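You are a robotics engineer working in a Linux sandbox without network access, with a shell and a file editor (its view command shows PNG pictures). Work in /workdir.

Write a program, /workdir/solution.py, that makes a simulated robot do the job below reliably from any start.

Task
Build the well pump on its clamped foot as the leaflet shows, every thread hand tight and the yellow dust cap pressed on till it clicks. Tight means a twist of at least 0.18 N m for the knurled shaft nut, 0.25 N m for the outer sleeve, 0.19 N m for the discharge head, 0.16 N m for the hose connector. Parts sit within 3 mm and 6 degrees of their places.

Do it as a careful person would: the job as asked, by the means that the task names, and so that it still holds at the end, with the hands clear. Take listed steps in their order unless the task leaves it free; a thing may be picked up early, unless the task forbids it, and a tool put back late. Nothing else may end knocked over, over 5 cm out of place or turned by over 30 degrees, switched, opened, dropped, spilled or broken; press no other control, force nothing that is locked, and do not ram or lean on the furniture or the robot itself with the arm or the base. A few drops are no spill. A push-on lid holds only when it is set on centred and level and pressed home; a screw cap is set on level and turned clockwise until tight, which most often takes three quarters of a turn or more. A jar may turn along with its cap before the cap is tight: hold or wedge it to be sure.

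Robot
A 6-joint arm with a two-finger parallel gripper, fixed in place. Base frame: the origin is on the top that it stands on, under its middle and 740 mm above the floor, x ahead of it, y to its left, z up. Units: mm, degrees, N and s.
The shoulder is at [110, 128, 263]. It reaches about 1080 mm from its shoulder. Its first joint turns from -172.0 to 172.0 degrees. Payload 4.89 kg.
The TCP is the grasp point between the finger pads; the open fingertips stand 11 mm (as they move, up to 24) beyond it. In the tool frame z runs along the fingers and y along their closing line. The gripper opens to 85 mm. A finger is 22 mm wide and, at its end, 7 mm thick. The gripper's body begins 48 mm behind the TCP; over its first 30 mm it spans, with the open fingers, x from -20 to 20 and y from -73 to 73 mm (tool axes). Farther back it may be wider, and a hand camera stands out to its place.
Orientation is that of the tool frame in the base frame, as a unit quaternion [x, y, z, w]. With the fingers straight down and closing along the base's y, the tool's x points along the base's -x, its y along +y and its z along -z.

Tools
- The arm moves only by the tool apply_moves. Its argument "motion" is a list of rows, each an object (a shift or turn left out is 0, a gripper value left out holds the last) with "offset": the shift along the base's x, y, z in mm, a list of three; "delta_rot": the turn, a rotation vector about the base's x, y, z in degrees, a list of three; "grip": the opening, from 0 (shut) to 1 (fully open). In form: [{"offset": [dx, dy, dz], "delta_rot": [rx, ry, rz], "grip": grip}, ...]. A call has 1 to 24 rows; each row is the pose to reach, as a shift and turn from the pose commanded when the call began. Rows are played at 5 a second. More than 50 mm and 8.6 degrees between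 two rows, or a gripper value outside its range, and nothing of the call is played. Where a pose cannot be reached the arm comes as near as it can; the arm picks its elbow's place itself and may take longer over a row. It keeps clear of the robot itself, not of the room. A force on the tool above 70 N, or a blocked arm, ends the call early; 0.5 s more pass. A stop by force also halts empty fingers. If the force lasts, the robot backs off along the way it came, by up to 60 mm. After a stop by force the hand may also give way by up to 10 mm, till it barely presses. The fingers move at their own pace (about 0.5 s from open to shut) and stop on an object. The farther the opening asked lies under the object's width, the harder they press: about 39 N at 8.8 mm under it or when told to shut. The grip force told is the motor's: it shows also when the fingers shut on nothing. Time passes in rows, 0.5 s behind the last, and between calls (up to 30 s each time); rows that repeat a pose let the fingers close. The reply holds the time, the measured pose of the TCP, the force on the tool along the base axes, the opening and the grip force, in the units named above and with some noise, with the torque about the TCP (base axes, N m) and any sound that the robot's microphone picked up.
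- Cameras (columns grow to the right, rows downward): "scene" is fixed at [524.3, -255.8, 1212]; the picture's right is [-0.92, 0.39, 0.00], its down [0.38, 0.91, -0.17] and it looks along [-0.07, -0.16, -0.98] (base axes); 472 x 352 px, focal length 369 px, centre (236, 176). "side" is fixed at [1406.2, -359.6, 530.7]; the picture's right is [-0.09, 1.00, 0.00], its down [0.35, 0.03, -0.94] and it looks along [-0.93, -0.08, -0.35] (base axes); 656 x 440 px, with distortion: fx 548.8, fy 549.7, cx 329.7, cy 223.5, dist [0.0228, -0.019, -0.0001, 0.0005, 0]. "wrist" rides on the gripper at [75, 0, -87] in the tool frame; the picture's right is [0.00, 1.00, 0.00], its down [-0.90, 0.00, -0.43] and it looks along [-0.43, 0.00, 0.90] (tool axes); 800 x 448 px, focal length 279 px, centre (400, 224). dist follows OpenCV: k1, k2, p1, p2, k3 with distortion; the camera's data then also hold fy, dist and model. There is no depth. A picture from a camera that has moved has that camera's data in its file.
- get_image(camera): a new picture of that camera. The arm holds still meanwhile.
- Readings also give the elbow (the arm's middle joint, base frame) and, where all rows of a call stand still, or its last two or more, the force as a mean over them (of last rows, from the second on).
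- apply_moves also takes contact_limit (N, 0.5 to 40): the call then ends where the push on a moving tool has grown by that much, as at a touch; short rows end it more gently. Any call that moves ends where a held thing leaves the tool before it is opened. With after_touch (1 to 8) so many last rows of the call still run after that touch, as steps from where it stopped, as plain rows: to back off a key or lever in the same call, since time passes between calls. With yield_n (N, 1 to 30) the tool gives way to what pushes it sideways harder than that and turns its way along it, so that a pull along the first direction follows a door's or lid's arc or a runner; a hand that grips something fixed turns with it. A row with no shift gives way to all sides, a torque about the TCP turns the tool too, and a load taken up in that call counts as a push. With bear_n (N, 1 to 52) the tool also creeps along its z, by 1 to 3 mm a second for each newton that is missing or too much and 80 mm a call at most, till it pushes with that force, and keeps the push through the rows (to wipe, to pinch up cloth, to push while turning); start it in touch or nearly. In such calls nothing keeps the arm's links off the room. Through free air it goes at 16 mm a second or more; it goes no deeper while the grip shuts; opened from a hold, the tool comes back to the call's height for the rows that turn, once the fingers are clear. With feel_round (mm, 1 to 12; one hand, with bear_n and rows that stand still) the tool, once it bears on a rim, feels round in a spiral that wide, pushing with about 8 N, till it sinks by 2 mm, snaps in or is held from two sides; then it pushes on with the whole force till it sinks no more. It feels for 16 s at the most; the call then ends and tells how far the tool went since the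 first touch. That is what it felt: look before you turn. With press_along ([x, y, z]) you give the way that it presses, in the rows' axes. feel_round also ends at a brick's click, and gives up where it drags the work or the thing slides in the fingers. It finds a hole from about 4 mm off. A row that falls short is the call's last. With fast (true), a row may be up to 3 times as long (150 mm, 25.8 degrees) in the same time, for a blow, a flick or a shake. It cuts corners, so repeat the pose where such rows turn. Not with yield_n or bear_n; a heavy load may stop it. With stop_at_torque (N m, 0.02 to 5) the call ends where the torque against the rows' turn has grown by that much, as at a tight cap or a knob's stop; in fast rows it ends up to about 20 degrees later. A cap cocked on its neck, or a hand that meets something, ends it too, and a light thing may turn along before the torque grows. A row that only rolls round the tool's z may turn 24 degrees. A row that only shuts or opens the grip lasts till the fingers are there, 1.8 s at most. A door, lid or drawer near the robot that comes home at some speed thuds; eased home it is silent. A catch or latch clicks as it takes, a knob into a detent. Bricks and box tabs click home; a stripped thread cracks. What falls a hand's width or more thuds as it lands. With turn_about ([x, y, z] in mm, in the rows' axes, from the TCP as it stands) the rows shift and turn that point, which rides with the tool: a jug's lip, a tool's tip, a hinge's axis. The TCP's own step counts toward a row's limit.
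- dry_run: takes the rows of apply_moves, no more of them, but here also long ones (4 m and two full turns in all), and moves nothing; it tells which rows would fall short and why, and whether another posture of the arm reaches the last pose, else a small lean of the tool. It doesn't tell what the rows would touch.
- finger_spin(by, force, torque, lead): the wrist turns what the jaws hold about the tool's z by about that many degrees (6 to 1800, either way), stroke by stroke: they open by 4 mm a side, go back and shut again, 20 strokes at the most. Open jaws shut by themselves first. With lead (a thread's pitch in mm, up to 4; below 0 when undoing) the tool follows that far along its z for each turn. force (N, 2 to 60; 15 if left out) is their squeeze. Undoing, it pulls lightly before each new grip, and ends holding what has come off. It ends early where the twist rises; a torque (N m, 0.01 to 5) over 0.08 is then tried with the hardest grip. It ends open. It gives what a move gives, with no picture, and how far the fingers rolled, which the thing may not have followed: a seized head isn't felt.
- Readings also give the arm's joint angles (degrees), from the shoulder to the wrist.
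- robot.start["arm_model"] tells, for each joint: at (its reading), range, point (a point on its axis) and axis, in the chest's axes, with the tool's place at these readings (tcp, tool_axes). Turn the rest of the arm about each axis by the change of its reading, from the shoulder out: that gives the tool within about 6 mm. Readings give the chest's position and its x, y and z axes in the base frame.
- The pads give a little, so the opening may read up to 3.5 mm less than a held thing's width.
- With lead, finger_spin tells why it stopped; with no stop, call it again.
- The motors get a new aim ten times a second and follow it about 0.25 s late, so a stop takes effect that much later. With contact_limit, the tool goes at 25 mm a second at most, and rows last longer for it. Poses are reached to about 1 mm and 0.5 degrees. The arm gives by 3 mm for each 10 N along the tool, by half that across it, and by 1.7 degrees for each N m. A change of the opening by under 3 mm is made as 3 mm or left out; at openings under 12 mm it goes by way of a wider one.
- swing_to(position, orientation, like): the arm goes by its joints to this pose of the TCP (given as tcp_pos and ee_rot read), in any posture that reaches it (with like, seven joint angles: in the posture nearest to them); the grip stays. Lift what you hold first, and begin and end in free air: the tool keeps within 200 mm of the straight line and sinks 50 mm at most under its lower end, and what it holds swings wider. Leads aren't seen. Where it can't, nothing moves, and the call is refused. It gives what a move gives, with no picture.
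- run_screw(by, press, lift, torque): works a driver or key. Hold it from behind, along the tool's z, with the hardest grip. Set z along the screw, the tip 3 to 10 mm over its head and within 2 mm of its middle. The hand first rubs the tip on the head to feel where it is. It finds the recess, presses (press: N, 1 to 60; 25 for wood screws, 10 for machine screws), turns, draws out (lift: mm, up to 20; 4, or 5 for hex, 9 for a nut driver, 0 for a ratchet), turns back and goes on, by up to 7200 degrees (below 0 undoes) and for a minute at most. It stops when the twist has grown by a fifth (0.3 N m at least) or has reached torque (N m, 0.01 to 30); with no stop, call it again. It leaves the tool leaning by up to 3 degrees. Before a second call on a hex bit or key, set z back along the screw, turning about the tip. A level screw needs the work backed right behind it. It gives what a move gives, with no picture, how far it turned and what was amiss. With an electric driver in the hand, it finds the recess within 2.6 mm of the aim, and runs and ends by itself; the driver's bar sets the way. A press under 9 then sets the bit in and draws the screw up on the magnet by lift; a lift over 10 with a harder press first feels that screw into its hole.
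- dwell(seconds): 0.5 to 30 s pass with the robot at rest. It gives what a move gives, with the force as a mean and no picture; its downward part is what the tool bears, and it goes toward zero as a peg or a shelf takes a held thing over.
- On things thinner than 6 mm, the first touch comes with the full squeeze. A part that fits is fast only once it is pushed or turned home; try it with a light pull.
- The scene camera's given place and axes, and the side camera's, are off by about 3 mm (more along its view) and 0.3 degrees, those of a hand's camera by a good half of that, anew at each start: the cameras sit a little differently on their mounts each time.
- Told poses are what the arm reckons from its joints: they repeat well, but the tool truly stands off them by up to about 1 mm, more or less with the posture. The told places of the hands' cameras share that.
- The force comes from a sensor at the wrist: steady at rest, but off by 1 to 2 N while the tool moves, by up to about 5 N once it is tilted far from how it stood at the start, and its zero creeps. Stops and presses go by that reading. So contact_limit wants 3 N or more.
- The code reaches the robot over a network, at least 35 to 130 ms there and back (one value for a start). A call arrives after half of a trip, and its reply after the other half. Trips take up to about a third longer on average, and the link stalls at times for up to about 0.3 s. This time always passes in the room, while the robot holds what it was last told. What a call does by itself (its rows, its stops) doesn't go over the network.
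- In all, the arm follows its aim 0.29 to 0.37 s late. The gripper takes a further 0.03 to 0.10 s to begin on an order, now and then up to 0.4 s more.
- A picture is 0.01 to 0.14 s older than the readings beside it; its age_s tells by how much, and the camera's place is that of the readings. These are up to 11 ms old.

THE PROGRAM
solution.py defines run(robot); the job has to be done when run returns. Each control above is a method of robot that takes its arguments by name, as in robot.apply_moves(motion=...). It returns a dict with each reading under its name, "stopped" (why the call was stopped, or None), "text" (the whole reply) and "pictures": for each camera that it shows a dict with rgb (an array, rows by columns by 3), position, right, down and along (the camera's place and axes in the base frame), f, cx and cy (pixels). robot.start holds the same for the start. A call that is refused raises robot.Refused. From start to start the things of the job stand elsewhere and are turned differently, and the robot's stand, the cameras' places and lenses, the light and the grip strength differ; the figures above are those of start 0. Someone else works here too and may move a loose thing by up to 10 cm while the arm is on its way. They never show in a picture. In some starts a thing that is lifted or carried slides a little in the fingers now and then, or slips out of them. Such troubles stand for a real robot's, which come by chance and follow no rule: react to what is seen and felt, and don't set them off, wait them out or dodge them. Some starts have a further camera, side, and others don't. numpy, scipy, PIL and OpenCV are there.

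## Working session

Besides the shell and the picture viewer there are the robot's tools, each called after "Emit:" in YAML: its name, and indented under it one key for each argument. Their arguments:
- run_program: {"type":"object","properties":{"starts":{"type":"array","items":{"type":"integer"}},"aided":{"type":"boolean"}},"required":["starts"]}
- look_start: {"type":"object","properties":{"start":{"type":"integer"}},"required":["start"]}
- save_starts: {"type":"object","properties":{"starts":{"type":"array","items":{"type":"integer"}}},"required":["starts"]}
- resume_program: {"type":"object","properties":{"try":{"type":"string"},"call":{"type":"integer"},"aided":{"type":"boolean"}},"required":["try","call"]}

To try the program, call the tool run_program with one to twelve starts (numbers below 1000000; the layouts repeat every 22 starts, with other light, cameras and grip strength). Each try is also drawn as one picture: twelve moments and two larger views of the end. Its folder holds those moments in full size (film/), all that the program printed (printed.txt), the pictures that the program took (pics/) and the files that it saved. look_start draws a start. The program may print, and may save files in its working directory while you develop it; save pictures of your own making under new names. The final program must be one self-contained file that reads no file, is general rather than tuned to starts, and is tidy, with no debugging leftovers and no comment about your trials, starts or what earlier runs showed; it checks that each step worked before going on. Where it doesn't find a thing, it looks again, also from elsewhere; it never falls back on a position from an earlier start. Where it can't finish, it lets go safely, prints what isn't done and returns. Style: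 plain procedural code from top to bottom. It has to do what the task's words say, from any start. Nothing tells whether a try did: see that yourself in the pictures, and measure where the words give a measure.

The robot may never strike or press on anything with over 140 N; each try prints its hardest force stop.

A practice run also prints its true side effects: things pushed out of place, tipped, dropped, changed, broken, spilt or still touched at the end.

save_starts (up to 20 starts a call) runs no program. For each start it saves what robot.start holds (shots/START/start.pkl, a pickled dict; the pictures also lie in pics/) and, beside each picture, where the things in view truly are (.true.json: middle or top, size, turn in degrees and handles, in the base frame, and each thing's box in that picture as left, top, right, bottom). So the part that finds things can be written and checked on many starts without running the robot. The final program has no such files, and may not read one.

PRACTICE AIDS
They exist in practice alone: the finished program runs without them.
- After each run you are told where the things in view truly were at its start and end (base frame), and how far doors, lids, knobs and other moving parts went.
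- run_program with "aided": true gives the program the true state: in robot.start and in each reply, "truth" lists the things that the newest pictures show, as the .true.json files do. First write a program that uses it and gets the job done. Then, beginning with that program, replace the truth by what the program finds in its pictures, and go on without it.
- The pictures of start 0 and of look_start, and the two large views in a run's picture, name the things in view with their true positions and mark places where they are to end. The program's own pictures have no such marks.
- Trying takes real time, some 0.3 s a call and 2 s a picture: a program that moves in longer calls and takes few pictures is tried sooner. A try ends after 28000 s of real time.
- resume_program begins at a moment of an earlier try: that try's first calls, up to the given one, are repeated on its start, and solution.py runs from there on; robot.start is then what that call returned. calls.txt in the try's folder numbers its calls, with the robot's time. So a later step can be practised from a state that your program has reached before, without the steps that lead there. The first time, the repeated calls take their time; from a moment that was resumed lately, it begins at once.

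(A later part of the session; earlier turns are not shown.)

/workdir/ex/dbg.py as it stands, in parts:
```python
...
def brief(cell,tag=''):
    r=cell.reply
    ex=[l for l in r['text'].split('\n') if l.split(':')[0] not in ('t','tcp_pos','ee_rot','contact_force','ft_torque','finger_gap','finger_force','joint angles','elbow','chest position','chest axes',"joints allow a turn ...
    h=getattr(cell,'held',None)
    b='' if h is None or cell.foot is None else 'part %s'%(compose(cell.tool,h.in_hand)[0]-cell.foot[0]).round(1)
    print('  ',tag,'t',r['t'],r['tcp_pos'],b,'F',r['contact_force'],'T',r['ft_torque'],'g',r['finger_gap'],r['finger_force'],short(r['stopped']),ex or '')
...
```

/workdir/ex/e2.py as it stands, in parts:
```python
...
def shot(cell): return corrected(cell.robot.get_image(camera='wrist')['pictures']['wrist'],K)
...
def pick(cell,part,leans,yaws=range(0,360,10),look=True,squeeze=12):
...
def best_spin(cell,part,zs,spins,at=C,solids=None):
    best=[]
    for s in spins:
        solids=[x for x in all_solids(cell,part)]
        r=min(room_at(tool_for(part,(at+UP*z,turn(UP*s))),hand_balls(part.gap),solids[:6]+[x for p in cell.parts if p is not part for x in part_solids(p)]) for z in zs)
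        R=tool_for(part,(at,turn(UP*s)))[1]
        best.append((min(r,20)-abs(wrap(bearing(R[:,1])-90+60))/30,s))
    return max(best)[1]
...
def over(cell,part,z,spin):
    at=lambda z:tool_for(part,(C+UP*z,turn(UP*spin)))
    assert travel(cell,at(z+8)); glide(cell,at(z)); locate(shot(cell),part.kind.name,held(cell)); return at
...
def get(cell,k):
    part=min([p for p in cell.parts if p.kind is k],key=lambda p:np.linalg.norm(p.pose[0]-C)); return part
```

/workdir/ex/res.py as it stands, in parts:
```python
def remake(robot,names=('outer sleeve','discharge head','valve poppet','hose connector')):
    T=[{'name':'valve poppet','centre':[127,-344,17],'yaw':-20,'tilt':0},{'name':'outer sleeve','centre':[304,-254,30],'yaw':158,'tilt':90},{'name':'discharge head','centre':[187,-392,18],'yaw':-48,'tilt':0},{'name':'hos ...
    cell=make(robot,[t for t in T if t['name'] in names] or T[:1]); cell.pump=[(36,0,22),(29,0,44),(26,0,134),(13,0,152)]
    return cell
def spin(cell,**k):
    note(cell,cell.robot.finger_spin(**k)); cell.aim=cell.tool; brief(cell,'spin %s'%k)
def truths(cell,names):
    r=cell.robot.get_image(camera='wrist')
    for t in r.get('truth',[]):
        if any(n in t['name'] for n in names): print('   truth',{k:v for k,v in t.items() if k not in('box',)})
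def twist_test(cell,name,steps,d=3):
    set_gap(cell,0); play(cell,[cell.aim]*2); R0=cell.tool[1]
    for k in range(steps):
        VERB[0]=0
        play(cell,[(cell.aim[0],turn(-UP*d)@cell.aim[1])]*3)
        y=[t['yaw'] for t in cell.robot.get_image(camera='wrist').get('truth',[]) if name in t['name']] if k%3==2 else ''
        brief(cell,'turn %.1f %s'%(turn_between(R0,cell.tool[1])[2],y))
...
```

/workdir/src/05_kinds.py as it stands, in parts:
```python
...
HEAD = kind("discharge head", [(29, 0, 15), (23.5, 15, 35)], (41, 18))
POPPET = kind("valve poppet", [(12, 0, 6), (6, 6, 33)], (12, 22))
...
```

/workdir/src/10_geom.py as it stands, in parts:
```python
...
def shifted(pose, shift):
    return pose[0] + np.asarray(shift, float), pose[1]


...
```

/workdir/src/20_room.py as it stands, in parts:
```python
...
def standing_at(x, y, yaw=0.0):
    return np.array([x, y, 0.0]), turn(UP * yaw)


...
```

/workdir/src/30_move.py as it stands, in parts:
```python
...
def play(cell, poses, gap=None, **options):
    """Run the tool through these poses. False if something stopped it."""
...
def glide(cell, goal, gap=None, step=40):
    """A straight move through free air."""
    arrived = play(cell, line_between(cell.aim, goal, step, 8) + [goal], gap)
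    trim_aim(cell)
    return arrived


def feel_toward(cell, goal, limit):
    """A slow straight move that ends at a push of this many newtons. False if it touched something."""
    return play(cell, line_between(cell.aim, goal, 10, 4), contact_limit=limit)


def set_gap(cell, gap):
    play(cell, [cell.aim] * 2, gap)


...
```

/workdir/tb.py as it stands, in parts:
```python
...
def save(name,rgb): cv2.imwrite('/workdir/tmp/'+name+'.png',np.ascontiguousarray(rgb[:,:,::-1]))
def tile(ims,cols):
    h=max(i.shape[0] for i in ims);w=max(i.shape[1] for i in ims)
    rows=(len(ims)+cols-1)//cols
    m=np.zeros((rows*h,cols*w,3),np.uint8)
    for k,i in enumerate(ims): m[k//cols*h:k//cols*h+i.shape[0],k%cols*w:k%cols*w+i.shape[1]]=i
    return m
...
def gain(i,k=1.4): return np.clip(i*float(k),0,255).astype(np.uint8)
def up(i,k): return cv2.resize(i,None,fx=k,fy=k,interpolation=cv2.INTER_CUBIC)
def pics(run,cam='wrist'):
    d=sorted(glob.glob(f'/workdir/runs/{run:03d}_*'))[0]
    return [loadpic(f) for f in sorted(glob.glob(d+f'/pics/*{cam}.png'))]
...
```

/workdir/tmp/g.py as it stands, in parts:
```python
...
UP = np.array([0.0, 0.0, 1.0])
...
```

Emit:
resume_program:
  try: "011_start3"
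  call: 254
  aided: true

```text
start 3: the program ran to its end; ended at 649 s after 62 calls; force stops 0; side effects: wp sleeve is still touched; picture: runs/014_start3/film.png
truly, at the start (base frame, mm): strainer ring middle [556.0, -651.0, 11.0], turned 57.0 degrees; stage impeller middle [479.0, -524.0, 5.0], turned 86.0 degrees; diffuser bowl middle [534.0, -447.0, 10.0], turned -149.0 degrees; stage impeller middle [658.0, -642.0, 5.0], turned 24.0 degrees; diffuser bowl middle [279.0, -564.0, 10.0], turned 179.0 degrees; stage impeller middle [393.0, -484.0, 5.0], turned 24.0 degrees; diffuser bowl middle [632.0, -518.0, 10.0], turned -176.0 degrees; stage impeller middle [495.0, -774.0, 5.0], turned -70.0 degrees; diffuser bowl middle [656.0, -800.0, 10.0], turned -162.0 degrees; bearing spider middle [440.0, -361.0, 6.0], turned -71.0 degrees; shaft bush middle [585.0, -569.0, 9.0], turned -117.0 degrees; valve poppet middle [127.0, -344.0, 17.0], turned -20.0 degrees; knurled shaft nut middle [352.0, -394.0, 5.0], turned 55.0 degrees; outer sleeve middle [304.0, -254.0, 30.0], turned 158.0 degrees; discharge head middle [187.0, -392.0, 18.0], turned -48.0 degrees; hose connector middle [216.0, -314.0, 16.0], turned -44.0 degrees
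truly, at the end (base frame, mm): strainer ring middle [291.0, -432.0, 33.0], turned 90.0 degrees; diffuser bowl middle [290.0, -432.0, 81.0], turned -150.0 degrees; diffuser bowl middle [291.0, -432.0, 64.0], turned -164.0 degrees; diffuser bowl middle [290.0, -432.0, 98.0], turned -150.0 degrees; diffuser bowl middle [290.0, -432.0, 115.0], turned -15.0 degrees; bearing spider middle [290.0, -432.0, 128.0], turned -76.0 degrees; shaft bush middle [289.0, -432.0, 134.0], turned -123.0 degrees; valve poppet middle [127.0, -344.0, 17.0], turned -20.0 degrees; knurled shaft nut middle [290.0, -431.0, 147.0], turned -148.0 degrees; outer sleeve middle [290.0, -431.0, 112.0], turned 117.0 degrees; discharge head middle [187.0, -392.0, 18.0], turned -48.0 degrees; hose connector middle [216.0, -314.0, 16.0], turned -44.0 degrees; dust cap middle [414.0, -272.0, 9.0], turned -60.0 degrees; leaflet middle [272.0, -831.0, 133.0], turned 132.0 degrees
5.4] part [171.9 -28.7  29.9] F [0.9, 1.2, -1.7] T [-0.17, 0.1, -0.03] g 57.5 41.9 TOUCH 
   truth {'name': 'outer sleeve', 'centre': [520.0, -479.0, 30.0], 'size': [60.0, 60.0, 124.0], 'yaw': 63.0, 'tilt': 90, 'foot_top_z': [-3.0, 62.0]}
PICK -20.0 -45 19.45
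   above t 604.5 [533.0, -485.0, 79.0]  F [-0.4, 0.4, -0.2] T [0.0, -0.03, -0.06] g 72.0 0.0  
   {'contact_limit': 6} t 607.3 [533.1, -484.8, 33.4]  F [-0.5, 1.1, -0.2] T [-0.07, -0.03, -0.02] g 72.0 0.0  
   gripped t 610.3 [533.3, -484.9, 33.5]  F [0.0, 0.8, -0.2] T [-0.02, 0.05, -0.03] g 58.0 41.4  ['mean force: [-0.34, 0.85, -0.06]']
   lifted t 613.1 [532.9, -484.5, 78.7] part [171.3 -27.9  75.1] F [-0.3, 1.1, -3.7] T [-0.04, 0.05, -0.03] g 58.0 41.3  ['mean force: [-0.25, 0.87, -3.58]']
   truth {'name': 'outer sleeve', 'centre': [519.0, -480.0, 75.0], 'size': [60.0, 60.0, 124.0], 'yaw': 63.0, 'tilt': 90, 'foot_top_z': [43.0, 106.0]}
   upright t 621.4 [518.4, -477.1, 88.4] part [230.3 -49.6  12.2] F [0.0, 1.2, -1.1] T [-0.06, 0.01, 0.01] g 58.0 41.3  
   truth {'name': 'outer sleeve', 'centre': [520.0, -481.0, 74.0], 'size': [60.0, 60.0, 124.0], 'yaw': 117.0, 'tilt': 1, 'foot_top_z': [12.0, 136.0]}
   {'contact_limit': 5} t 623.0 [518.3, -477.0, 76.4] part [230.2 -49.5   0.2] F [-0.1, 1.3, -0.5] T [-0.03, 0.03, 0.04] g 58.0 41.6 TOUCH 
set [ 520.24 -480.      0.23]
   truth {'name': 'outer sleeve', 'centre': [520.0, -480.0, 62.0], 'size': [60.0, 60.0, 124.0], 'yaw': 117.0, 'tilt': 0, 'foot_top_z': [0.0, 124.0]}
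PICK outer sleeve [ 520.24 -480.      0.  ] 300 0 19.95
loc outer sleeve [-1.1   1.42] [28.66] 48
   {'contact_limit': 6} t 634.0 [518.9, -479.0, 115.8]  F [0.3, 1.5, 0.4] T [-0.23, 0.02, -0.02] g 72.5 0.1  
loc outer sleeve [-0.67  0.26] [28.64] 33
   gripped t 636.2 [518.9, -478.8, 115.9] part [228.4 -47.8  -0. ] F [0.5, 1.1, 1.6] T [0.03, 0.12, -0.05] g 58.0 41.9  ['mean force: [0.47, 1.43, 0.83]']
   lifted t 639.0 [520.5, -480.1, 160.5] part [230.2 -49.2  44.6] F [0.2, 1.6, -3.0] T [-0.24, 0.02, -0.04] g 58.0 42.1  ['mean force: [0.12, 1.68, -2.78]']
loc outer sleeve [-0.47  0.24] [28.71] 38
   {'contact_limit': 6} t 648.8 [289.6, -430.3, 165.4] part [-0.9  0.7 49.5] F [0.5, 1.7, -1.8] T [-0.12, 0.13, -0.03] g 58.0 41.8 TOUCH 
   truth {'name': 'outer sleeve', 'centre': [290.0, -431.0, 112.0], 'size': [60.0, 60.0, 124.0], 'yaw': 117.0, 'tilt': 0, 'foot_top_z': [50.0, 174.0]}
(array([  1.15,  -0.16, 115.9 ]), array([[-1.,  0., -0.],
       [ 0.,  1.,  0.],
       [ 0.,  0., -1.]]))
```

```bash
cd /workdir && cut -c1-220 runs/014_start3/printed.txt | head -50
```

```text
PICK 338.0 0 18.8
   above t 576.0 [294.5, -250.0, 80.1]  F [0.3, 1.9, 0.3] T [-0.28, 0.04, -0.01] g 72.9 0.0  ['mean force: [0.14, 1.61, 0.49]']
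   {'contact_limit': 6} t 578.6 [294.8, -250.2, 35.5]  F [0.2, 1.3, 0.0] T [-0.18, 0.04, -0.02] g 72.9 0.0  
   gripped t 581.1 [295.1, -250.2, 35.5]  F [0.4, 2.7, 0.2] T [-0.31, 0.07, -0.02] g 57.5 41.9  ['mean force: [0.54, 2.09, 0.78]']
   lifted t 583.9 [295.0, -250.0, 80.6] part [ 71.3 153.3  75. ] F [0.2, 0.9, -2.8] T [-0.12, 0.06, -0.03] g 57.5 41.3  ['mean force: [0.18, 0.89, -2.66]']
   {'contact_limit': 4} t 593.6 [529.2, -483.9, 35.4] part [171.9 -28.7  29.9] F [0.9, 1.2, -1.7] T [-0.17, 0.1, -0.03] g 57.5 41.9 TOUCH 
   truth {'name': 'outer sleeve', 'centre': [520.0, -479.0, 30.0], 'size': [60.0, 60.0, 124.0], 'yaw': 63.0, 'tilt': 90, 'foot_top_z': [-3.0, 62.0]}
PICK -20.0 -45 19.45
   above t 604.5 [533.0, -485.0, 79.0]  F [-0.4, 0.4, -0.2] T [0.0, -0.03, -0.06] g 72.0 0.0  
   {'contact_limit': 6} t 607.3 [533.1, -484.8, 33.4]  F [-0.5, 1.1, -0.2] T [-0.07, -0.03, -0.02] g 72.0 0.0  
   gripped t 610.3 [533.3, -484.9, 33.5]  F [0.0, 0.8, -0.2] T [-0.02, 0.05, -0.03] g 58.0 41.4  ['mean force: [-0.34, 0.85, -0.06]']
   lifted t 613.1 [532.9, -484.5, 78.7] part [171.3 -27.9  75.1] F [-0.3, 1.1, -3.7] T [-0.04, 0.05, -0.03] g 58.0 41.3  ['mean force: [-0.25, 0.87, -3.58]']
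   truth {'name': 'outer sleeve', 'centre': [519.0, -480.0, 75.0], 'size': [60.0, 60.0, 124.0], 'yaw': 63.0, 'tilt': 90, 'foot_top_z': [43.0, 106.0]}
   upright t 621.4 [518.4, -477.1, 88.4] part [230.3 -49.6  12.2] F [0.0, 1.2, -1.1] T [-0.06, 0.01, 0.01] g 58.0 41.3  
   truth {'name': 'outer sleeve', 'centre': [520.0, -481.0, 74.0], 'size': [60.0, 60.0, 124.0], 'yaw': 117.0, 'tilt': 1, 'foot_top_z': [12.0, 136.0]}
   {'contact_limit': 5} t 623.0 [518.3, -477.0, 76.4] part [230.2 -49.5   0.2] F [-0.1, 1.3, -0.5] T [-0.03, 0.03, 0.04] g 58.0 41.6 TOUCH 
set [ 520.24 -480.      0.23]
   truth {'name': 'outer sleeve', 'centre': [520.0, -480.0, 62.0], 'size': [60.0, 60.0, 124.0], 'yaw': 117.0, 'tilt': 0, 'foot_top_z': [0.0, 124.0]}
PICK outer sleeve [ 520.24 -480.      0.  ] 300 0 19.95
loc outer sleeve [-1.1   1.42] [28.66] 48
   {'contact_limit': 6} t 634.0 [518.9, -479.0, 115.8]  F [0.3, 1.5, 0.4] T [-0.23, 0.02, -0.02] g 72.5 0.1  
loc outer sleeve [-0.67  0.26] [28.64] 33
   gripped t 636.2 [518.9, -478.8, 115.9] part [228.4 -47.8  -0. ] F [0.5, 1.1, 1.6] T [0.03, 0.12, -0.05] g 58.0 41.9  ['mean force: [0.47, 1.43, 0.83]']
   lifted t 639.0 [520.5, -480.1, 160.5] part [230.2 -49.2  44.6] F [0.2, 1.6, -3.0] T [-0.24, 0.02, -0.04] g 58.0 42.1  ['mean force: [0.12, 1.68, -2.78]']
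loc outer sleeve [-0.47  0.24] [28.71] 38
   {'contact_limit': 6} t 648.8 [289.6, -430.3, 165.4] part [-0.9  0.7 49.5] F [0.5, 1.7, -1.8] T [-0.12, 0.13, -0.03] g 58.0 41.8 TOUCH 
   truth {'name': 'outer sleeve', 'centre': [290.0, -431.0, 112.0], 'size': [60.0, 60.0, 124.0], 'yaw': 117.0, 'tilt': 0, 'foot_top_z': [50.0, 174.0]}
(array([  1.15,  -0.16, 115.9 ]), array([[-1.,  0., -0.],
       [ 0.,  1.,  0.],
       [ 0.,  0., -1.]]))
```

```bash
cd /workdir && python3 -c "
from tb import *
P=pics(14); print(len(P))
save('a',tile([cv2.resize(p['rgb'],None,fx=.66,fy=.66,interpolation=cv2.INTER_AREA) for p in P[:18]],3))
"
```

```text
20
```

View /workdir/tmp/a.png

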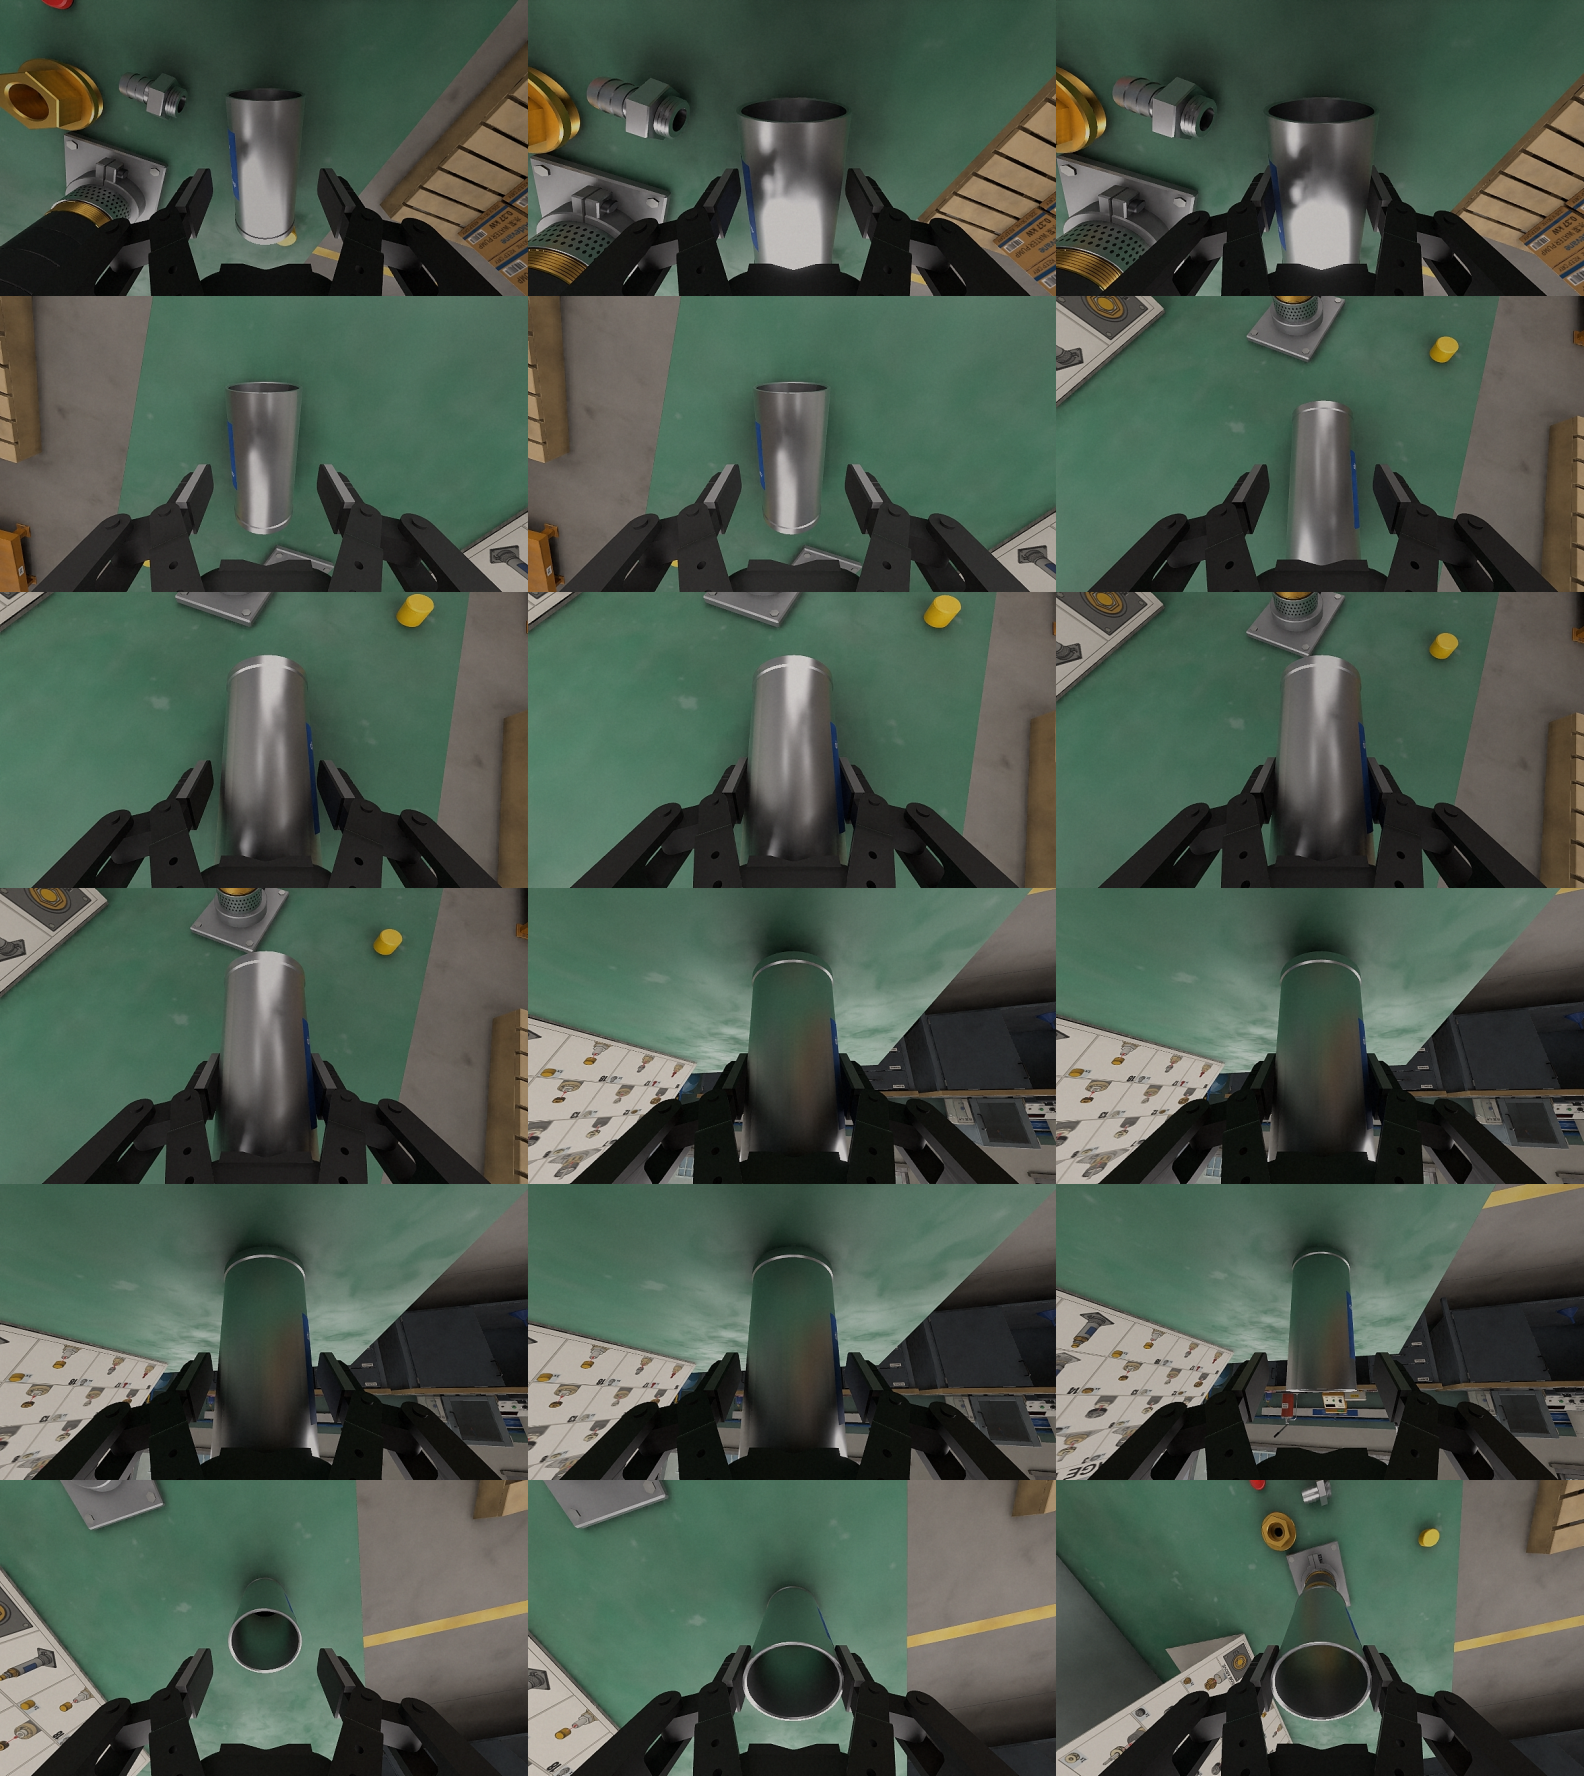

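```bash
cd /workdir && tail -3 runs/014_start3/calls.txt; cat ex/res.py - <<'E' | ./mk
def run(robot):
    cell=remake(robot,('discharge head','valve poppet','hose connector')); cell.parts[-1].pose=standing_at(414,-271)
    for k in range(14):
        spin(cell,by=240,lead=2,torque=0.4,force=15)
        truths(cell,['sleeve'])
        if cell.reply['stopped']: break
    twist_test(cell,'sleeve',9,4)
    set_gap(cell,75); glide(cell,shifted(cell.aim,UP*45)); shot(cell)
    cell.pump=[(36,0,22),(30,0,172)]
    part=get(cell,HEAD); pick(cell,part,[0],yaws=np.arange(0,360,60)-48); play(cell,[cell.aim]*3); brief(cell,'lifted')
    at=over(cell,part,178,best_spin(cell,part,(150,180),range(0,360,15)))
    feel_toward(cell,at(150),6); shot(cell); truths(cell,['head'])
    print(part.in_hand)
E
```

```text
314 648.8 s apply_moves
315 648.9 s get_image
316 649.0 s get_image
```

Emit:
resume_program:
  try: "014_start3"
  call: 314
  aided: true

```text
start 3: the program ran to its end; ended at 818 s after 45 calls; force stops 0; side effects: wp head is still touched; picture: runs/015_start3/film.png
truly, at the start (base frame, mm): strainer ring middle [556.0, -651.0, 11.0], turned 57.0 degrees; stage impeller middle [479.0, -524.0, 5.0], turned 86.0 degrees; diffuser bowl middle [534.0, -447.0, 10.0], turned -149.0 degrees; stage impeller middle [658.0, -642.0, 5.0], turned 24.0 degrees; diffuser bowl middle [279.0, -564.0, 10.0], turned 179.0 degrees; stage impeller middle [393.0, -484.0, 5.0], turned 24.0 degrees; diffuser bowl middle [632.0, -518.0, 10.0], turned -176.0 degrees; stage impeller middle [495.0, -774.0, 5.0], turned -70.0 degrees; diffuser bowl middle [656.0, -800.0, 10.0], turned -162.0 degrees; bearing spider middle [440.0, -361.0, 6.0], turned -71.0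 degrees; shaft bush middle [585.0, -569.0, 9.0], turned -117.0 degrees; valve poppet middle [127.0, -344.0, 17.0], turned -20.0 degrees; knurled shaft nut middle [352.0, -394.0, 5.0], turned 55.0 degrees; outer sleeve middle [304.0, -254.0, 30.0], turned 158.0 degrees; discharge head middle [187.0, -392.0, 18.0], turned -48.0 degrees; hose connector middle [216.0, -314.0, 16.0], turned -44.0 degrees
truly, at the end (base frame, mm): strainer ring middle [291.0, -432.0, 33.0], turned 90.0 degrees; diffuser bowl middle [290.0, -432.0, 81.0], turned -150.0 degrees; diffuser bowl middle [291.0, -432.0, 64.0], turned -164.0 degrees; diffuser bowl middle [290.0, -432.0, 98.0], turned -150.0 degrees; diffuser bowl middle [290.0, -432.0, 115.0], turned -15.0 degrees; bearing spider middle [290.0, -432.0, 128.0], turned -76.0 degrees; shaft bush middle [289.0, -432.0, 134.0], turned -123.0 degrees; valve poppet middle [127.0, -344.0, 17.0], turned -20.0 degrees; knurled shaft nut middle [290.0, -431.0, 147.0], turned -148.0 degrees; outer sleeve middle [290.0, -431.0, 106.0], turned 114.0 degrees; discharge head middle [291.0, -432.0, 184.0], turned 1.0 degrees; hose connector middle [216.0, -314.0, 16.0], turned -44.0 degrees; dust cap middle [414.0, -272.0, 9.0], turned -60.0 degrees; leaflet middle [272.0, -831.0, 133.0], turned 132.0 degrees
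s: 4', 'stopped: the twist at the wrist rose to the torque asked for']
   truth {'name': 'outer sleeve', 'centre': [290.0, -431.0, 106.0], 'size': [60.0, 60.0, 124.0], 'yaw': 115.0, 'tilt': 0, 'foot_top_z': [44.0, 168.0]}
   turn -2.8  t 786.6 [290.7, -432.4, 161.5]  F [1.7, 0.0, 1.0] T [-0.36, 0.52, 0.58] g 57.5 42.3  ['mean force: [0.7, -1.17, 0.4]']
   turn -6.4  t 787.9 [290.3, -431.6, 161.5]  F [0.9, 0.7, 0.8] T [-0.19, 0.2, 0.76] g 58.0 41.8  ['mean force: [0.36, 0.33, 0.69]']
   turn -11.1 [114.0] t 789.1 [290.3, -431.8, 161.5]  F [0.1, 1.0, 0.7] T [-0.18, 0.09, 0.57] g 58.0 42.1  ['mean force: [-0.03, 1.1, 0.57]']
   turn -15.1  t 790.5 [290.4, -432.0, 161.6]  F [-0.7, -1.1, 0.5] T [0.13, -0.33, 0.68] g 57.5 42.0  ['mean force: [-0.22, 0.26, 0.52]']
   turn -18.1  t 791.8 [290.6, -433.2, 161.5]  F [0.4, -2.6, 0.3] T [-0.19, -0.1, 1.06] g 58.0 41.3  ['mean force: [0.2, -2.94, 0.25]']
   turn -23.3 [114.0] t 793.0 [290.2, -431.7, 161.6]  F [0.8, 2.1, 0.9] T [-0.27, 0.31, 0.53] g 58.0 41.6  ['mean force: [-1.11, 1.75, 0.69]']
   turn -26.5  t 794.4 [290.3, -432.9, 161.6]  F [-0.5, -3.2, 0.1] T [-0.22, -0.21, 0.97] g 57.5 41.8  ['mean force: [-0.31, -3.0, -0.04]']
   turn -30.6  t 795.6 [290.3, -432.1, 161.6]  F [-2.4, -0.8, 0.6] T [-0.12, -0.06, 0.93] g 58.0 41.7  ['mean force: [-2.76, -0.12, 0.71]']
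   turn -35.3 [114.0] t 796.9 [290.2, -432.0, 161.7]  F [-0.3, -0.1, -0.3] T [-0.05, -0.29, 0.53] g 57.5 41.5  ['mean force: [-0.03, 0.57, 0.27]']
PICK discharge head [ 187. -392.    0.] 252 0 8.06
loc discharge head [1.34 1.29] [13.53] 44
   {'contact_limit': 6} t 806.2 [188.1, -390.9, 40.9]  F [-0.2, 1.0, 0.5] T [-0.14, -0.03, -0.03] g 55.2 0.0  
loc discharge head [-0.04  0.9 ] [13.6] 49
   gripped t 808.4 [188.1, -390.5, 41.0] part [-101.7   40.7    0. ] F [0.5, 2.8, 0.6] T [-0.13, 0.06, -0.07] g 42.8 41.5  ['mean force: [0.54, 2.74, 0.67]']
   lifted t 811.2 [187.0, -392.2, 85.8] part [-102.9   39.    44.8] F [-0.1, 0.9, -3.4] T [-0.11, -0.02, -0.03] g 42.8 41.6  ['mean force: [-0.01, 0.89, -3.34]']
loc discharge head [ 0.82 -0.34] [13.82] 62
   {'contact_limit': 6} t 817.3 [290.4, -431.3, 207.5] part [ -0.1  -0.2 166.5] F [0.1, 1.6, -3.1] T [-0.21, 0.02, -0.02] g 42.8 41.5 TOUCH 
   truth {'name': 'discharge head', 'centre': [291.0, -432.0, 184.0], 'size': [58.0, 58.0, 35.0], 'yaw': 1.0, 'tilt': 3, 'foot_top_z': [165.0, 204.0]}
(array([ 0.7 , -0.13, 41.  ]), array([[-0.5 ,  0.87,  0.  ],
       [ 0.87,  0.5 ,  0.  ],
       [ 0.  ,  0.  , -1.  ]]))
```

```bash
cd /workdir && cut -c1-260 runs/015_start3/printed.txt | head -60
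```

```text
   spin {'by': 240, 'lead': 2, 'torque': 0.4, 'force': 15} t 667.0 [290.0, -431.4, 164.3]  F [0.6, 1.5, 0.2] T [-0.2, 0.09, -0.02] g 72.5 0.1  ['mean force: [0.69, 1.2, 0.23]', 'fingers rolled: 240.0', 'strokes: 3']
   truth {'name': 'outer sleeve', 'centre': [290.0, -431.0, 111.0], 'size': [60.0, 60.0, 124.0], 'yaw': -124.0, 'tilt': 0, 'foot_top_z': [49.0, 173.0]}
   spin {'by': 240, 'lead': 2, 'torque': 0.4, 'force': 15} t 684.9 [290.4, -431.1, 163.4]  F [0.0, 0.9, -0.1] T [-0.14, 0.0, -0.01] g 72.5 0.0  ['mean force: [0.14, 0.93, -0.07]', 'fingers rolled: 240.0', 'strokes: 3']
   truth {'name': 'outer sleeve', 'centre': [290.0, -431.0, 110.0], 'size': [60.0, 60.0, 124.0], 'yaw': -3.0, 'tilt': 0, 'foot_top_z': [48.0, 172.0]}
   spin {'by': 240, 'lead': 2, 'torque': 0.4, 'force': 15} t 711.5 [290.6, -431.4, 162.5]  F [0.5, 0.9, 0.5] T [-0.12, 0.06, -0.02] g 72.5 0.1  ['mean force: [0.29, 1.07, 0.38]', 'fingers rolled: 240.0', 'strokes: 3']
   truth {'name': 'outer sleeve', 'centre': [290.0, -431.0, 109.0], 'size': [60.0, 60.0, 124.0], 'yaw': 116.0, 'tilt': 0, 'foot_top_z': [47.0, 171.0]}
   spin {'by': 240, 'lead': 2, 'torque': 0.4, 'force': 15} t 730.2 [290.5, -431.4, 162.0]  F [-0.1, 0.9, 0.2] T [-0.13, 0.0, -0.02] g 72.5 0.1  ['mean force: [-0.13, 1.11, 0.43]', 'fingers rolled: 240.0', 'strokes: 3']
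   truth {'name': 'outer sleeve', 'centre': [290.0, -431.0, 108.0], 'size': [60.0, 60.0, 124.0], 'yaw': -124.0, 'tilt': 0, 'foot_top_z': [46.0, 170.0]}
   spin {'by': 240, 'lead': 2, 'torque': 0.4, 'force': 15} t 748.1 [290.5, -431.3, 160.9]  F [-0.1, 1.2, 0.1] T [-0.15, -0.02, -0.02] g 72.5 0.1  ['mean force: [-0.13, 1.01, -0.05]', 'fingers rolled: 240.0', 'strokes: 3']
   truth {'name': 'outer sleeve', 'centre': [290.0, -431.0, 107.0], 'size': [60.0, 60.0, 124.0], 'yaw': -5.0, 'tilt': 0, 'foot_top_z': [45.0, 169.0]}
   spin {'by': 240, 'lead': 2, 'torque': 0.4, 'force': 15} t 782.3 [290.7, -431.8, 161.1]  F [-0.1, 1.4, 0.6] T [-0.19, -0.03, -0.04] g 72.5 0.1 the twist at the wrist rose to the torque asked for ['mean force: [-0.04, 1.21, 0.41]', 'fingers rolled: 230.0', 's
   truth {'name': 'outer sleeve', 'centre': [290.0, -431.0, 106.0], 'size': [60.0, 60.0, 124.0], 'yaw': 115.0, 'tilt': 0, 'foot_top_z': [44.0, 168.0]}
   turn -2.8  t 786.6 [290.7, -432.4, 161.5]  F [1.7, 0.0, 1.0] T [-0.36, 0.52, 0.58] g 57.5 42.3  ['mean force: [0.7, -1.17, 0.4]']
   turn -6.4  t 787.9 [290.3, -431.6, 161.5]  F [0.9, 0.7, 0.8] T [-0.19, 0.2, 0.76] g 58.0 41.8  ['mean force: [0.36, 0.33, 0.69]']
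   turn -11.1 [114.0] t 789.1 [290.3, -431.8, 161.5]  F [0.1, 1.0, 0.7] T [-0.18, 0.09, 0.57] g 58.0 42.1  ['mean force: [-0.03, 1.1, 0.57]']
   turn -15.1  t 790.5 [290.4, -432.0, 161.6]  F [-0.7, -1.1, 0.5] T [0.13, -0.33, 0.68] g 57.5 42.0  ['mean force: [-0.22, 0.26, 0.52]']
   turn -18.1  t 791.8 [290.6, -433.2, 161.5]  F [0.4, -2.6, 0.3] T [-0.19, -0.1, 1.06] g 58.0 41.3  ['mean force: [0.2, -2.94, 0.25]']
   turn -23.3 [114.0] t 793.0 [290.2, -431.7, 161.6]  F [0.8, 2.1, 0.9] T [-0.27, 0.31, 0.53] g 58.0 41.6  ['mean force: [-1.11, 1.75, 0.69]']
   turn -26.5  t 794.4 [290.3, -432.9, 161.6]  F [-0.5, -3.2, 0.1] T [-0.22, -0.21, 0.97] g 57.5 41.8  ['mean force: [-0.31, -3.0, -0.04]']
   turn -30.6  t 795.6 [290.3, -432.1, 161.6]  F [-2.4, -0.8, 0.6] T [-0.12, -0.06, 0.93] g 58.0 41.7  ['mean force: [-2.76, -0.12, 0.71]']
   turn -35.3 [114.0] t 796.9 [290.2, -432.0, 161.7]  F [-0.3, -0.1, -0.3] T [-0.05, -0.29, 0.53] g 57.5 41.5  ['mean force: [-0.03, 0.57, 0.27]']
PICK discharge head [ 187. -392.    0.] 252 0 8.06
loc discharge head [1.34 1.29] [13.53] 44
   {'contact_limit': 6} t 806.2 [188.1, -390.9, 40.9]  F [-0.2, 1.0, 0.5] T [-0.14, -0.03, -0.03] g 55.2 0.0  
loc discharge head [-0.04  0.9 ] [13.6] 49
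   gripped t 808.4 [188.1, -390.5, 41.0] part [-101.7   40.7    0. ] F [0.5, 2.8, 0.6] T [-0.13, 0.06, -0.07] g 42.8 41.5  ['mean force: [0.54, 2.74, 0.67]']
   lifted t 811.2 [187.0, -392.2, 85.8] part [-102.9   39.    44.8] F [-0.1, 0.9, -3.4] T [-0.11, -0.02, -0.03] g 42.8 41.6  ['mean force: [-0.01, 0.89, -3.34]']
loc discharge head [ 0.82 -0.34] [13.82] 62
   {'contact_limit': 6} t 817.3 [290.4, -431.3, 207.5] part [ -0.1  -0.2 166.5] F [0.1, 1.6, -3.1] T [-0.21, 0.02, -0.02] g 42.8 41.5 TOUCH 
   truth {'name': 'discharge head', 'centre': [291.0, -432.0, 184.0], 'size': [58.0, 58.0, 35.0], 'yaw': 1.0, 'tilt': 3, 'foot_top_z': [165.0, 204.0]}
(array([ 0.7 , -0.13, 41.  ]), array([[-0.5 ,  0.87,  0.  ],
       [ 0.87,  0.5 ,  0.  ],
       [ 0.  ,  0.  , -1.  ]]))
```

```bash
cd /workdir && python3 -c "
from tb import *
P=pics(15); print(len(P))
save('a',tile([up(gain(p['rgb'][130:410,250:550]),2) for p in P[-6:]],3))
"
```

```text
15
```

View /workdir/tmp/a.png

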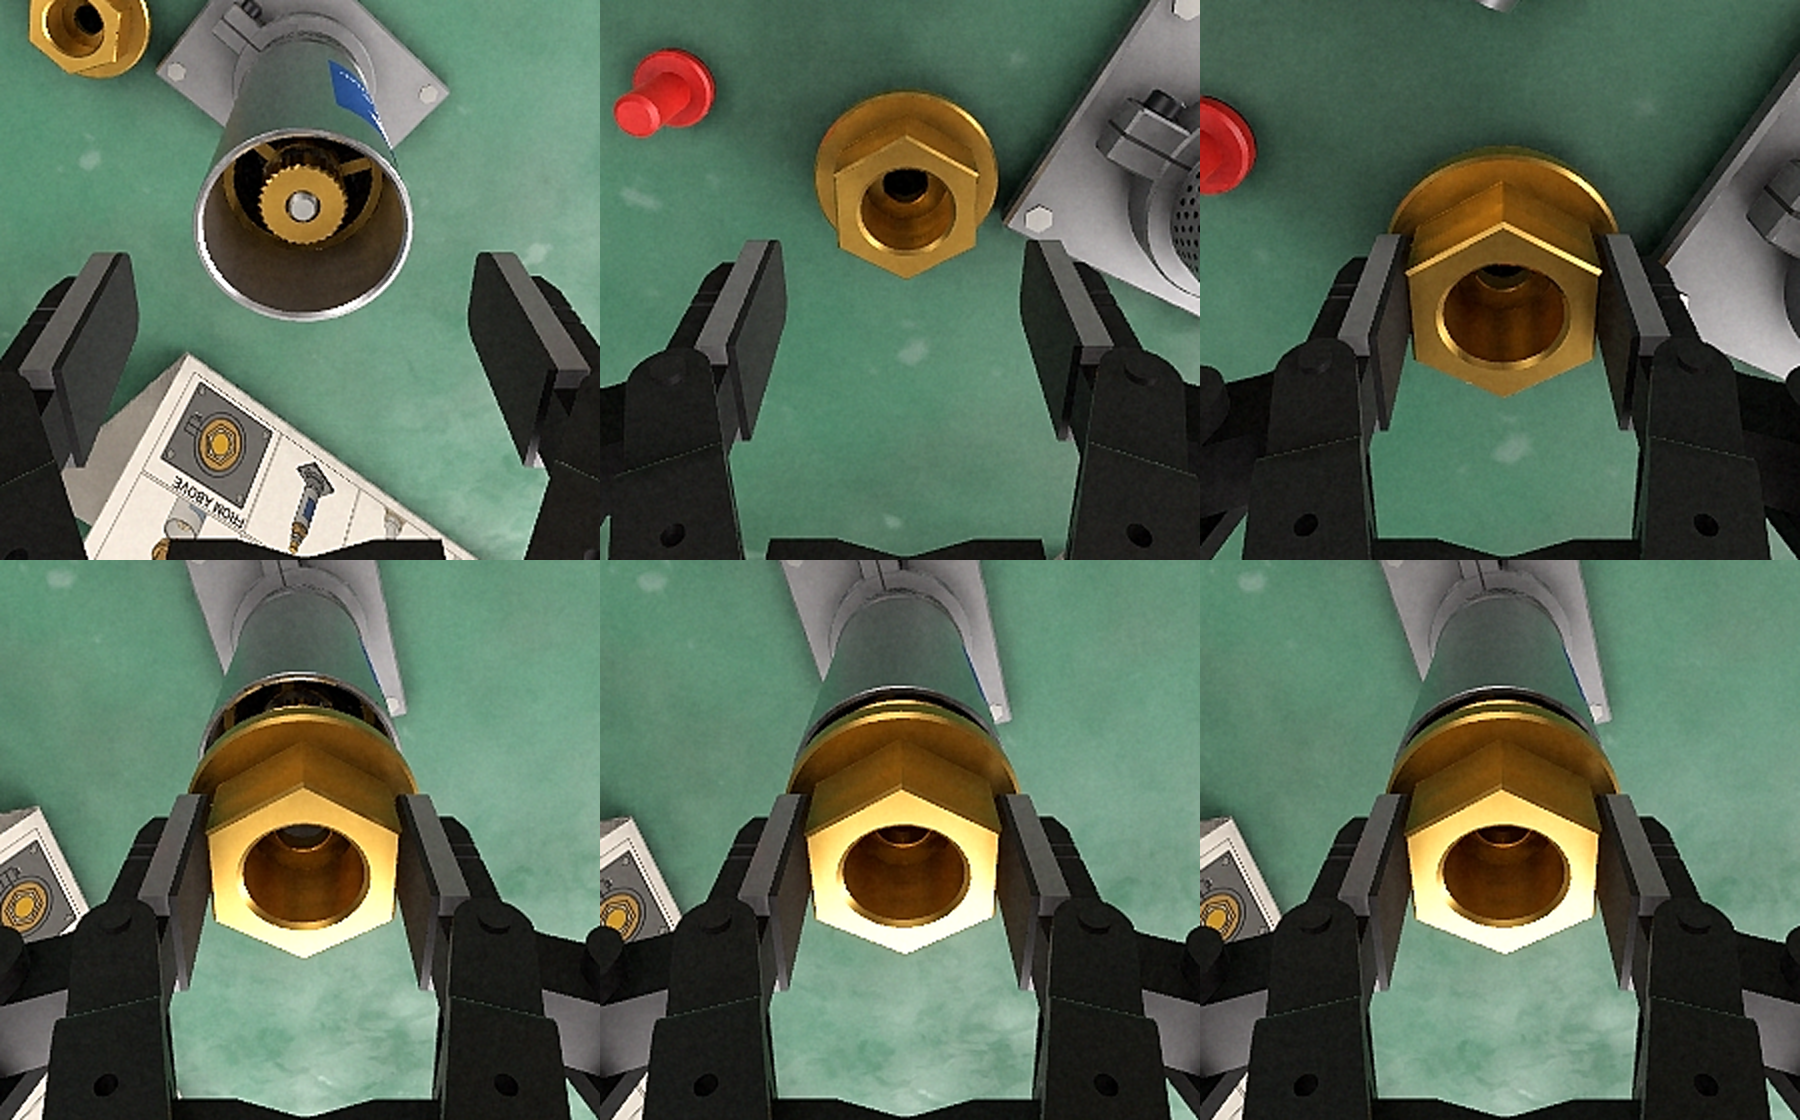

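```bash
cd /workdir && tail -3 runs/015_start3/calls.txt; cat ex/res.py - <<'E' | ./mk
def run(robot):
    cell=remake(robot,('valve poppet','hose connector')); cell.parts[-1].pose=standing_at(414,-271)
    set_gap(cell,56); truths(cell,['head']); glide(cell,shifted(cell.aim,-UP*2))
    for k in range(8):
        spin(cell,by=360,lead=1.5,torque=0.35,force=15)
        truths(cell,['head'])
        if cell.reply['stopped']: break
    twist_test(cell,'head',9,4)
    set_gap(cell,60); glide(cell,shifted(cell.aim,UP*45)); shot(cell)
    cell.pump=[(36,0,22),(30,0,175),(23,0,195)]
    part=get(cell,POPPET); pick(cell,part,[0]); play(cell,[cell.aim]*3); brief(cell,'lifted')
    at=over(cell,part,200,best_spin(cell,part,(170,200),range(0,360,15)))
    feel_toward(cell,at(165),5); shot(cell); truths(cell,['poppet'])
    print(part.in_hand)
E
```

```text
357 817.3 s apply_moves
358 817.4 s get_image
359 817.5 s get_image
```

Emit:
resume_program:
  try: "015_start3"
  call: 357
  aided: true

```text
start 3: the program ran to its end; ended at 954 s after 42 calls; force stops 0; side effects: wp poppet is still touched; picture: runs/016_start3/film.png
truly, at the start (base frame, mm): strainer ring middle [556.0, -651.0, 11.0], turned 57.0 degrees; stage impeller middle [479.0, -524.0, 5.0], turned 86.0 degrees; diffuser bowl middle [534.0, -447.0, 10.0], turned -149.0 degrees; stage impeller middle [658.0, -642.0, 5.0], turned 24.0 degrees; diffuser bowl middle [279.0, -564.0, 10.0], turned 179.0 degrees; stage impeller middle [393.0, -484.0, 5.0], turned 24.0 degrees; diffuser bowl middle [632.0, -518.0, 10.0], turned -176.0 degrees; stage impeller middle [495.0, -774.0, 5.0], turned -70.0 degrees; diffuser bowl middle [656.0, -800.0, 10.0], turned -162.0 degrees; bearing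 spider middle [440.0, -361.0, 6.0], turned -71.0 degrees; shaft bush middle [585.0, -569.0, 9.0], turned -117.0 degrees; valve poppet middle [127.0, -344.0, 17.0], turned -20.0 degrees; knurled shaft nut middle [352.0, -394.0, 5.0], turned 55.0 degrees; outer sleeve middle [304.0, -254.0, 30.0], turned 158.0 degrees; discharge head middle [187.0, -392.0, 18.0], turned -48.0 degrees; hose connector middle [216.0, -314.0, 16.0], turned -44.0 degrees
truly, at the end (base frame, mm): strainer ring middle [291.0, -432.0, 33.0], turned 90.0 degrees; diffuser bowl middle [290.0, -432.0, 81.0], turned -150.0 degrees; diffuser bowl middle [291.0, -432.0, 64.0], turned -164.0 degrees; diffuser bowl middle [290.0, -432.0, 98.0], turned -150.0 degrees; diffuser bowl middle [290.0, -432.0, 115.0], turned -15.0 degrees; bearing spider middle [290.0, -432.0, 128.0], turned -76.0 degrees; shaft bush middle [289.0, -432.0, 134.0], turned -123.0 degrees; valve poppet middle [291.0, -432.0, 208.0], turned 15.0 degrees; knurled shaft nut middle [290.0, -431.0, 147.0], turned -148.0 degrees; outer sleeve middle [290.0, -431.0, 106.0], turned 114.0 degrees; discharge head middle [290.0, -431.0, 176.0], turned 0.0 degrees; hose connector middle [216.0, -314.0, 16.0], turned -44.0 degrees; dust cap middle [414.0, -272.0, 9.0], turned -60.0 degrees; leaflet middle [272.0, -831.0, 133.0], turned 132.0 degrees
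ers rolled: 350.0', 'strokes: 5', 'stopped: the twist at the wrist rose to the torque asked for']
   truth {'name': 'discharge head', 'centre': [290.0, -431.0, 176.0], 'size': [58.0, 58.0, 35.0], 'yaw': 1.0, 'tilt': 0, 'foot_top_z': [159.0, 194.0]}
   turn -2.6  t 923.1 [290.3, -431.6, 201.5]  F [-0.1, 0.9, -0.2] T [-0.28, 0.07, 0.73] g 42.8 41.1  ['mean force: [-0.2, 0.62, -0.09]']
   turn -7.1  t 924.3 [290.3, -431.8, 201.4]  F [0.0, 0.8, 0.1] T [-0.22, -0.04, 0.52] g 42.8 42.1  ['mean force: [-0.26, 0.81, 0.13]']
   turn -11.5 [0.0] t 925.6 [290.4, -431.9, 201.4]  F [-0.2, 0.7, 0.1] T [-0.19, 0.09, 0.33] g 42.8 42.4  ['mean force: [-0.04, 0.91, 0.0]']
   turn -15.1  t 927.0 [290.3, -431.8, 201.4]  F [1.6, -0.8, 0.1] T [-0.2, 0.02, 0.37] g 42.4 41.0  ['mean force: [1.28, -0.64, 0.01]']
   turn -18.8  t 928.2 [290.2, -431.7, 201.4]  F [-0.7, 0.9, 0.8] T [-0.17, -0.06, 0.71] g 42.8 41.5  ['mean force: [-0.31, 0.64, 0.63]']
   turn -23.2 [0.0] t 929.5 [290.2, -431.8, 201.4]  F [-0.4, 0.5, 0.2] T [-0.2, 0.04, 0.48] g 42.8 41.7  ['mean force: [-0.17, 0.43, 0.14]']
   turn -27.7  t 930.9 [290.2, -432.4, 201.7]  F [0.8, -1.1, 0.2] T [-0.22, 0.08, 0.2] g 42.8 41.3  ['mean force: [0.39, -0.9, 0.02]']
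   turn -30.7  t 932.1 [289.9, -431.7, 201.7]  F [-0.3, 1.2, 0.3] T [-0.1, 0.08, 0.6] g 42.4 41.7  ['mean force: [-0.59, 1.01, 0.44]']
   turn -34.7 [0.0] t 933.4 [289.8, -431.9, 201.6]  F [-0.4, 0.8, -0.3] T [-0.24, 0.01, 0.67] g 42.8 42.3  ['mean force: [-0.59, 0.97, -0.18]']
PICK valve poppet [ 127. -344.    0.] 260 0 17.64
loc valve poppet [1.4  1.45] [5.04] 42
   {'contact_limit': 6} t 942.7 [128.6, -342.6, 45.4]  F [0.3, 1.1, 0.2] T [-0.16, 0.01, -0.01] g 26.5 0.2  
loc valve poppet [-0.03 -0.  ] [4.64] 30
   gripped t 944.9 [128.6, -342.6, 45.5] part [-161.7   87.9   -0. ] F [0.5, 0.8, 0.3] T [-0.12, 0.04, 0.0] g 11.5 42.0  ['mean force: [0.45, 1.16, 0.26]']
   lifted t 947.7 [127.0, -343.9, 90.4] part [-163.3   86.6   44.9] F [0.4, 1.2, -0.7] T [-0.17, 0.04, -0.03] g 11.5 41.5  ['mean force: [0.32, 0.98, -0.43]']
loc valve poppet [0.27 1.11] [4.45] 47
   {'contact_limit': 5} t 953.8 [290.5, -430.8, 237.1] part [  0.5  -0.5 191.6] F [-0.7, 1.0, 1.5] T [-0.15, -0.09, -0.02] g 11.5 41.7 TOUCH 
   truth {'name': 'valve poppet', 'centre': [291.0, -432.0, 208.0], 'size': [24.0, 24.0, 33.0], 'yaw': 15.0, 'tilt': 1, 'foot_top_z': [192.0, 225.0]}
(array([ 0.14, -0.12, 45.5 ]), array([[-0.18,  0.98, -0.  ],
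       [ 0.98,  0.18, -0.  ],
       [-0.  , -0.  , -1.  ]]))
```

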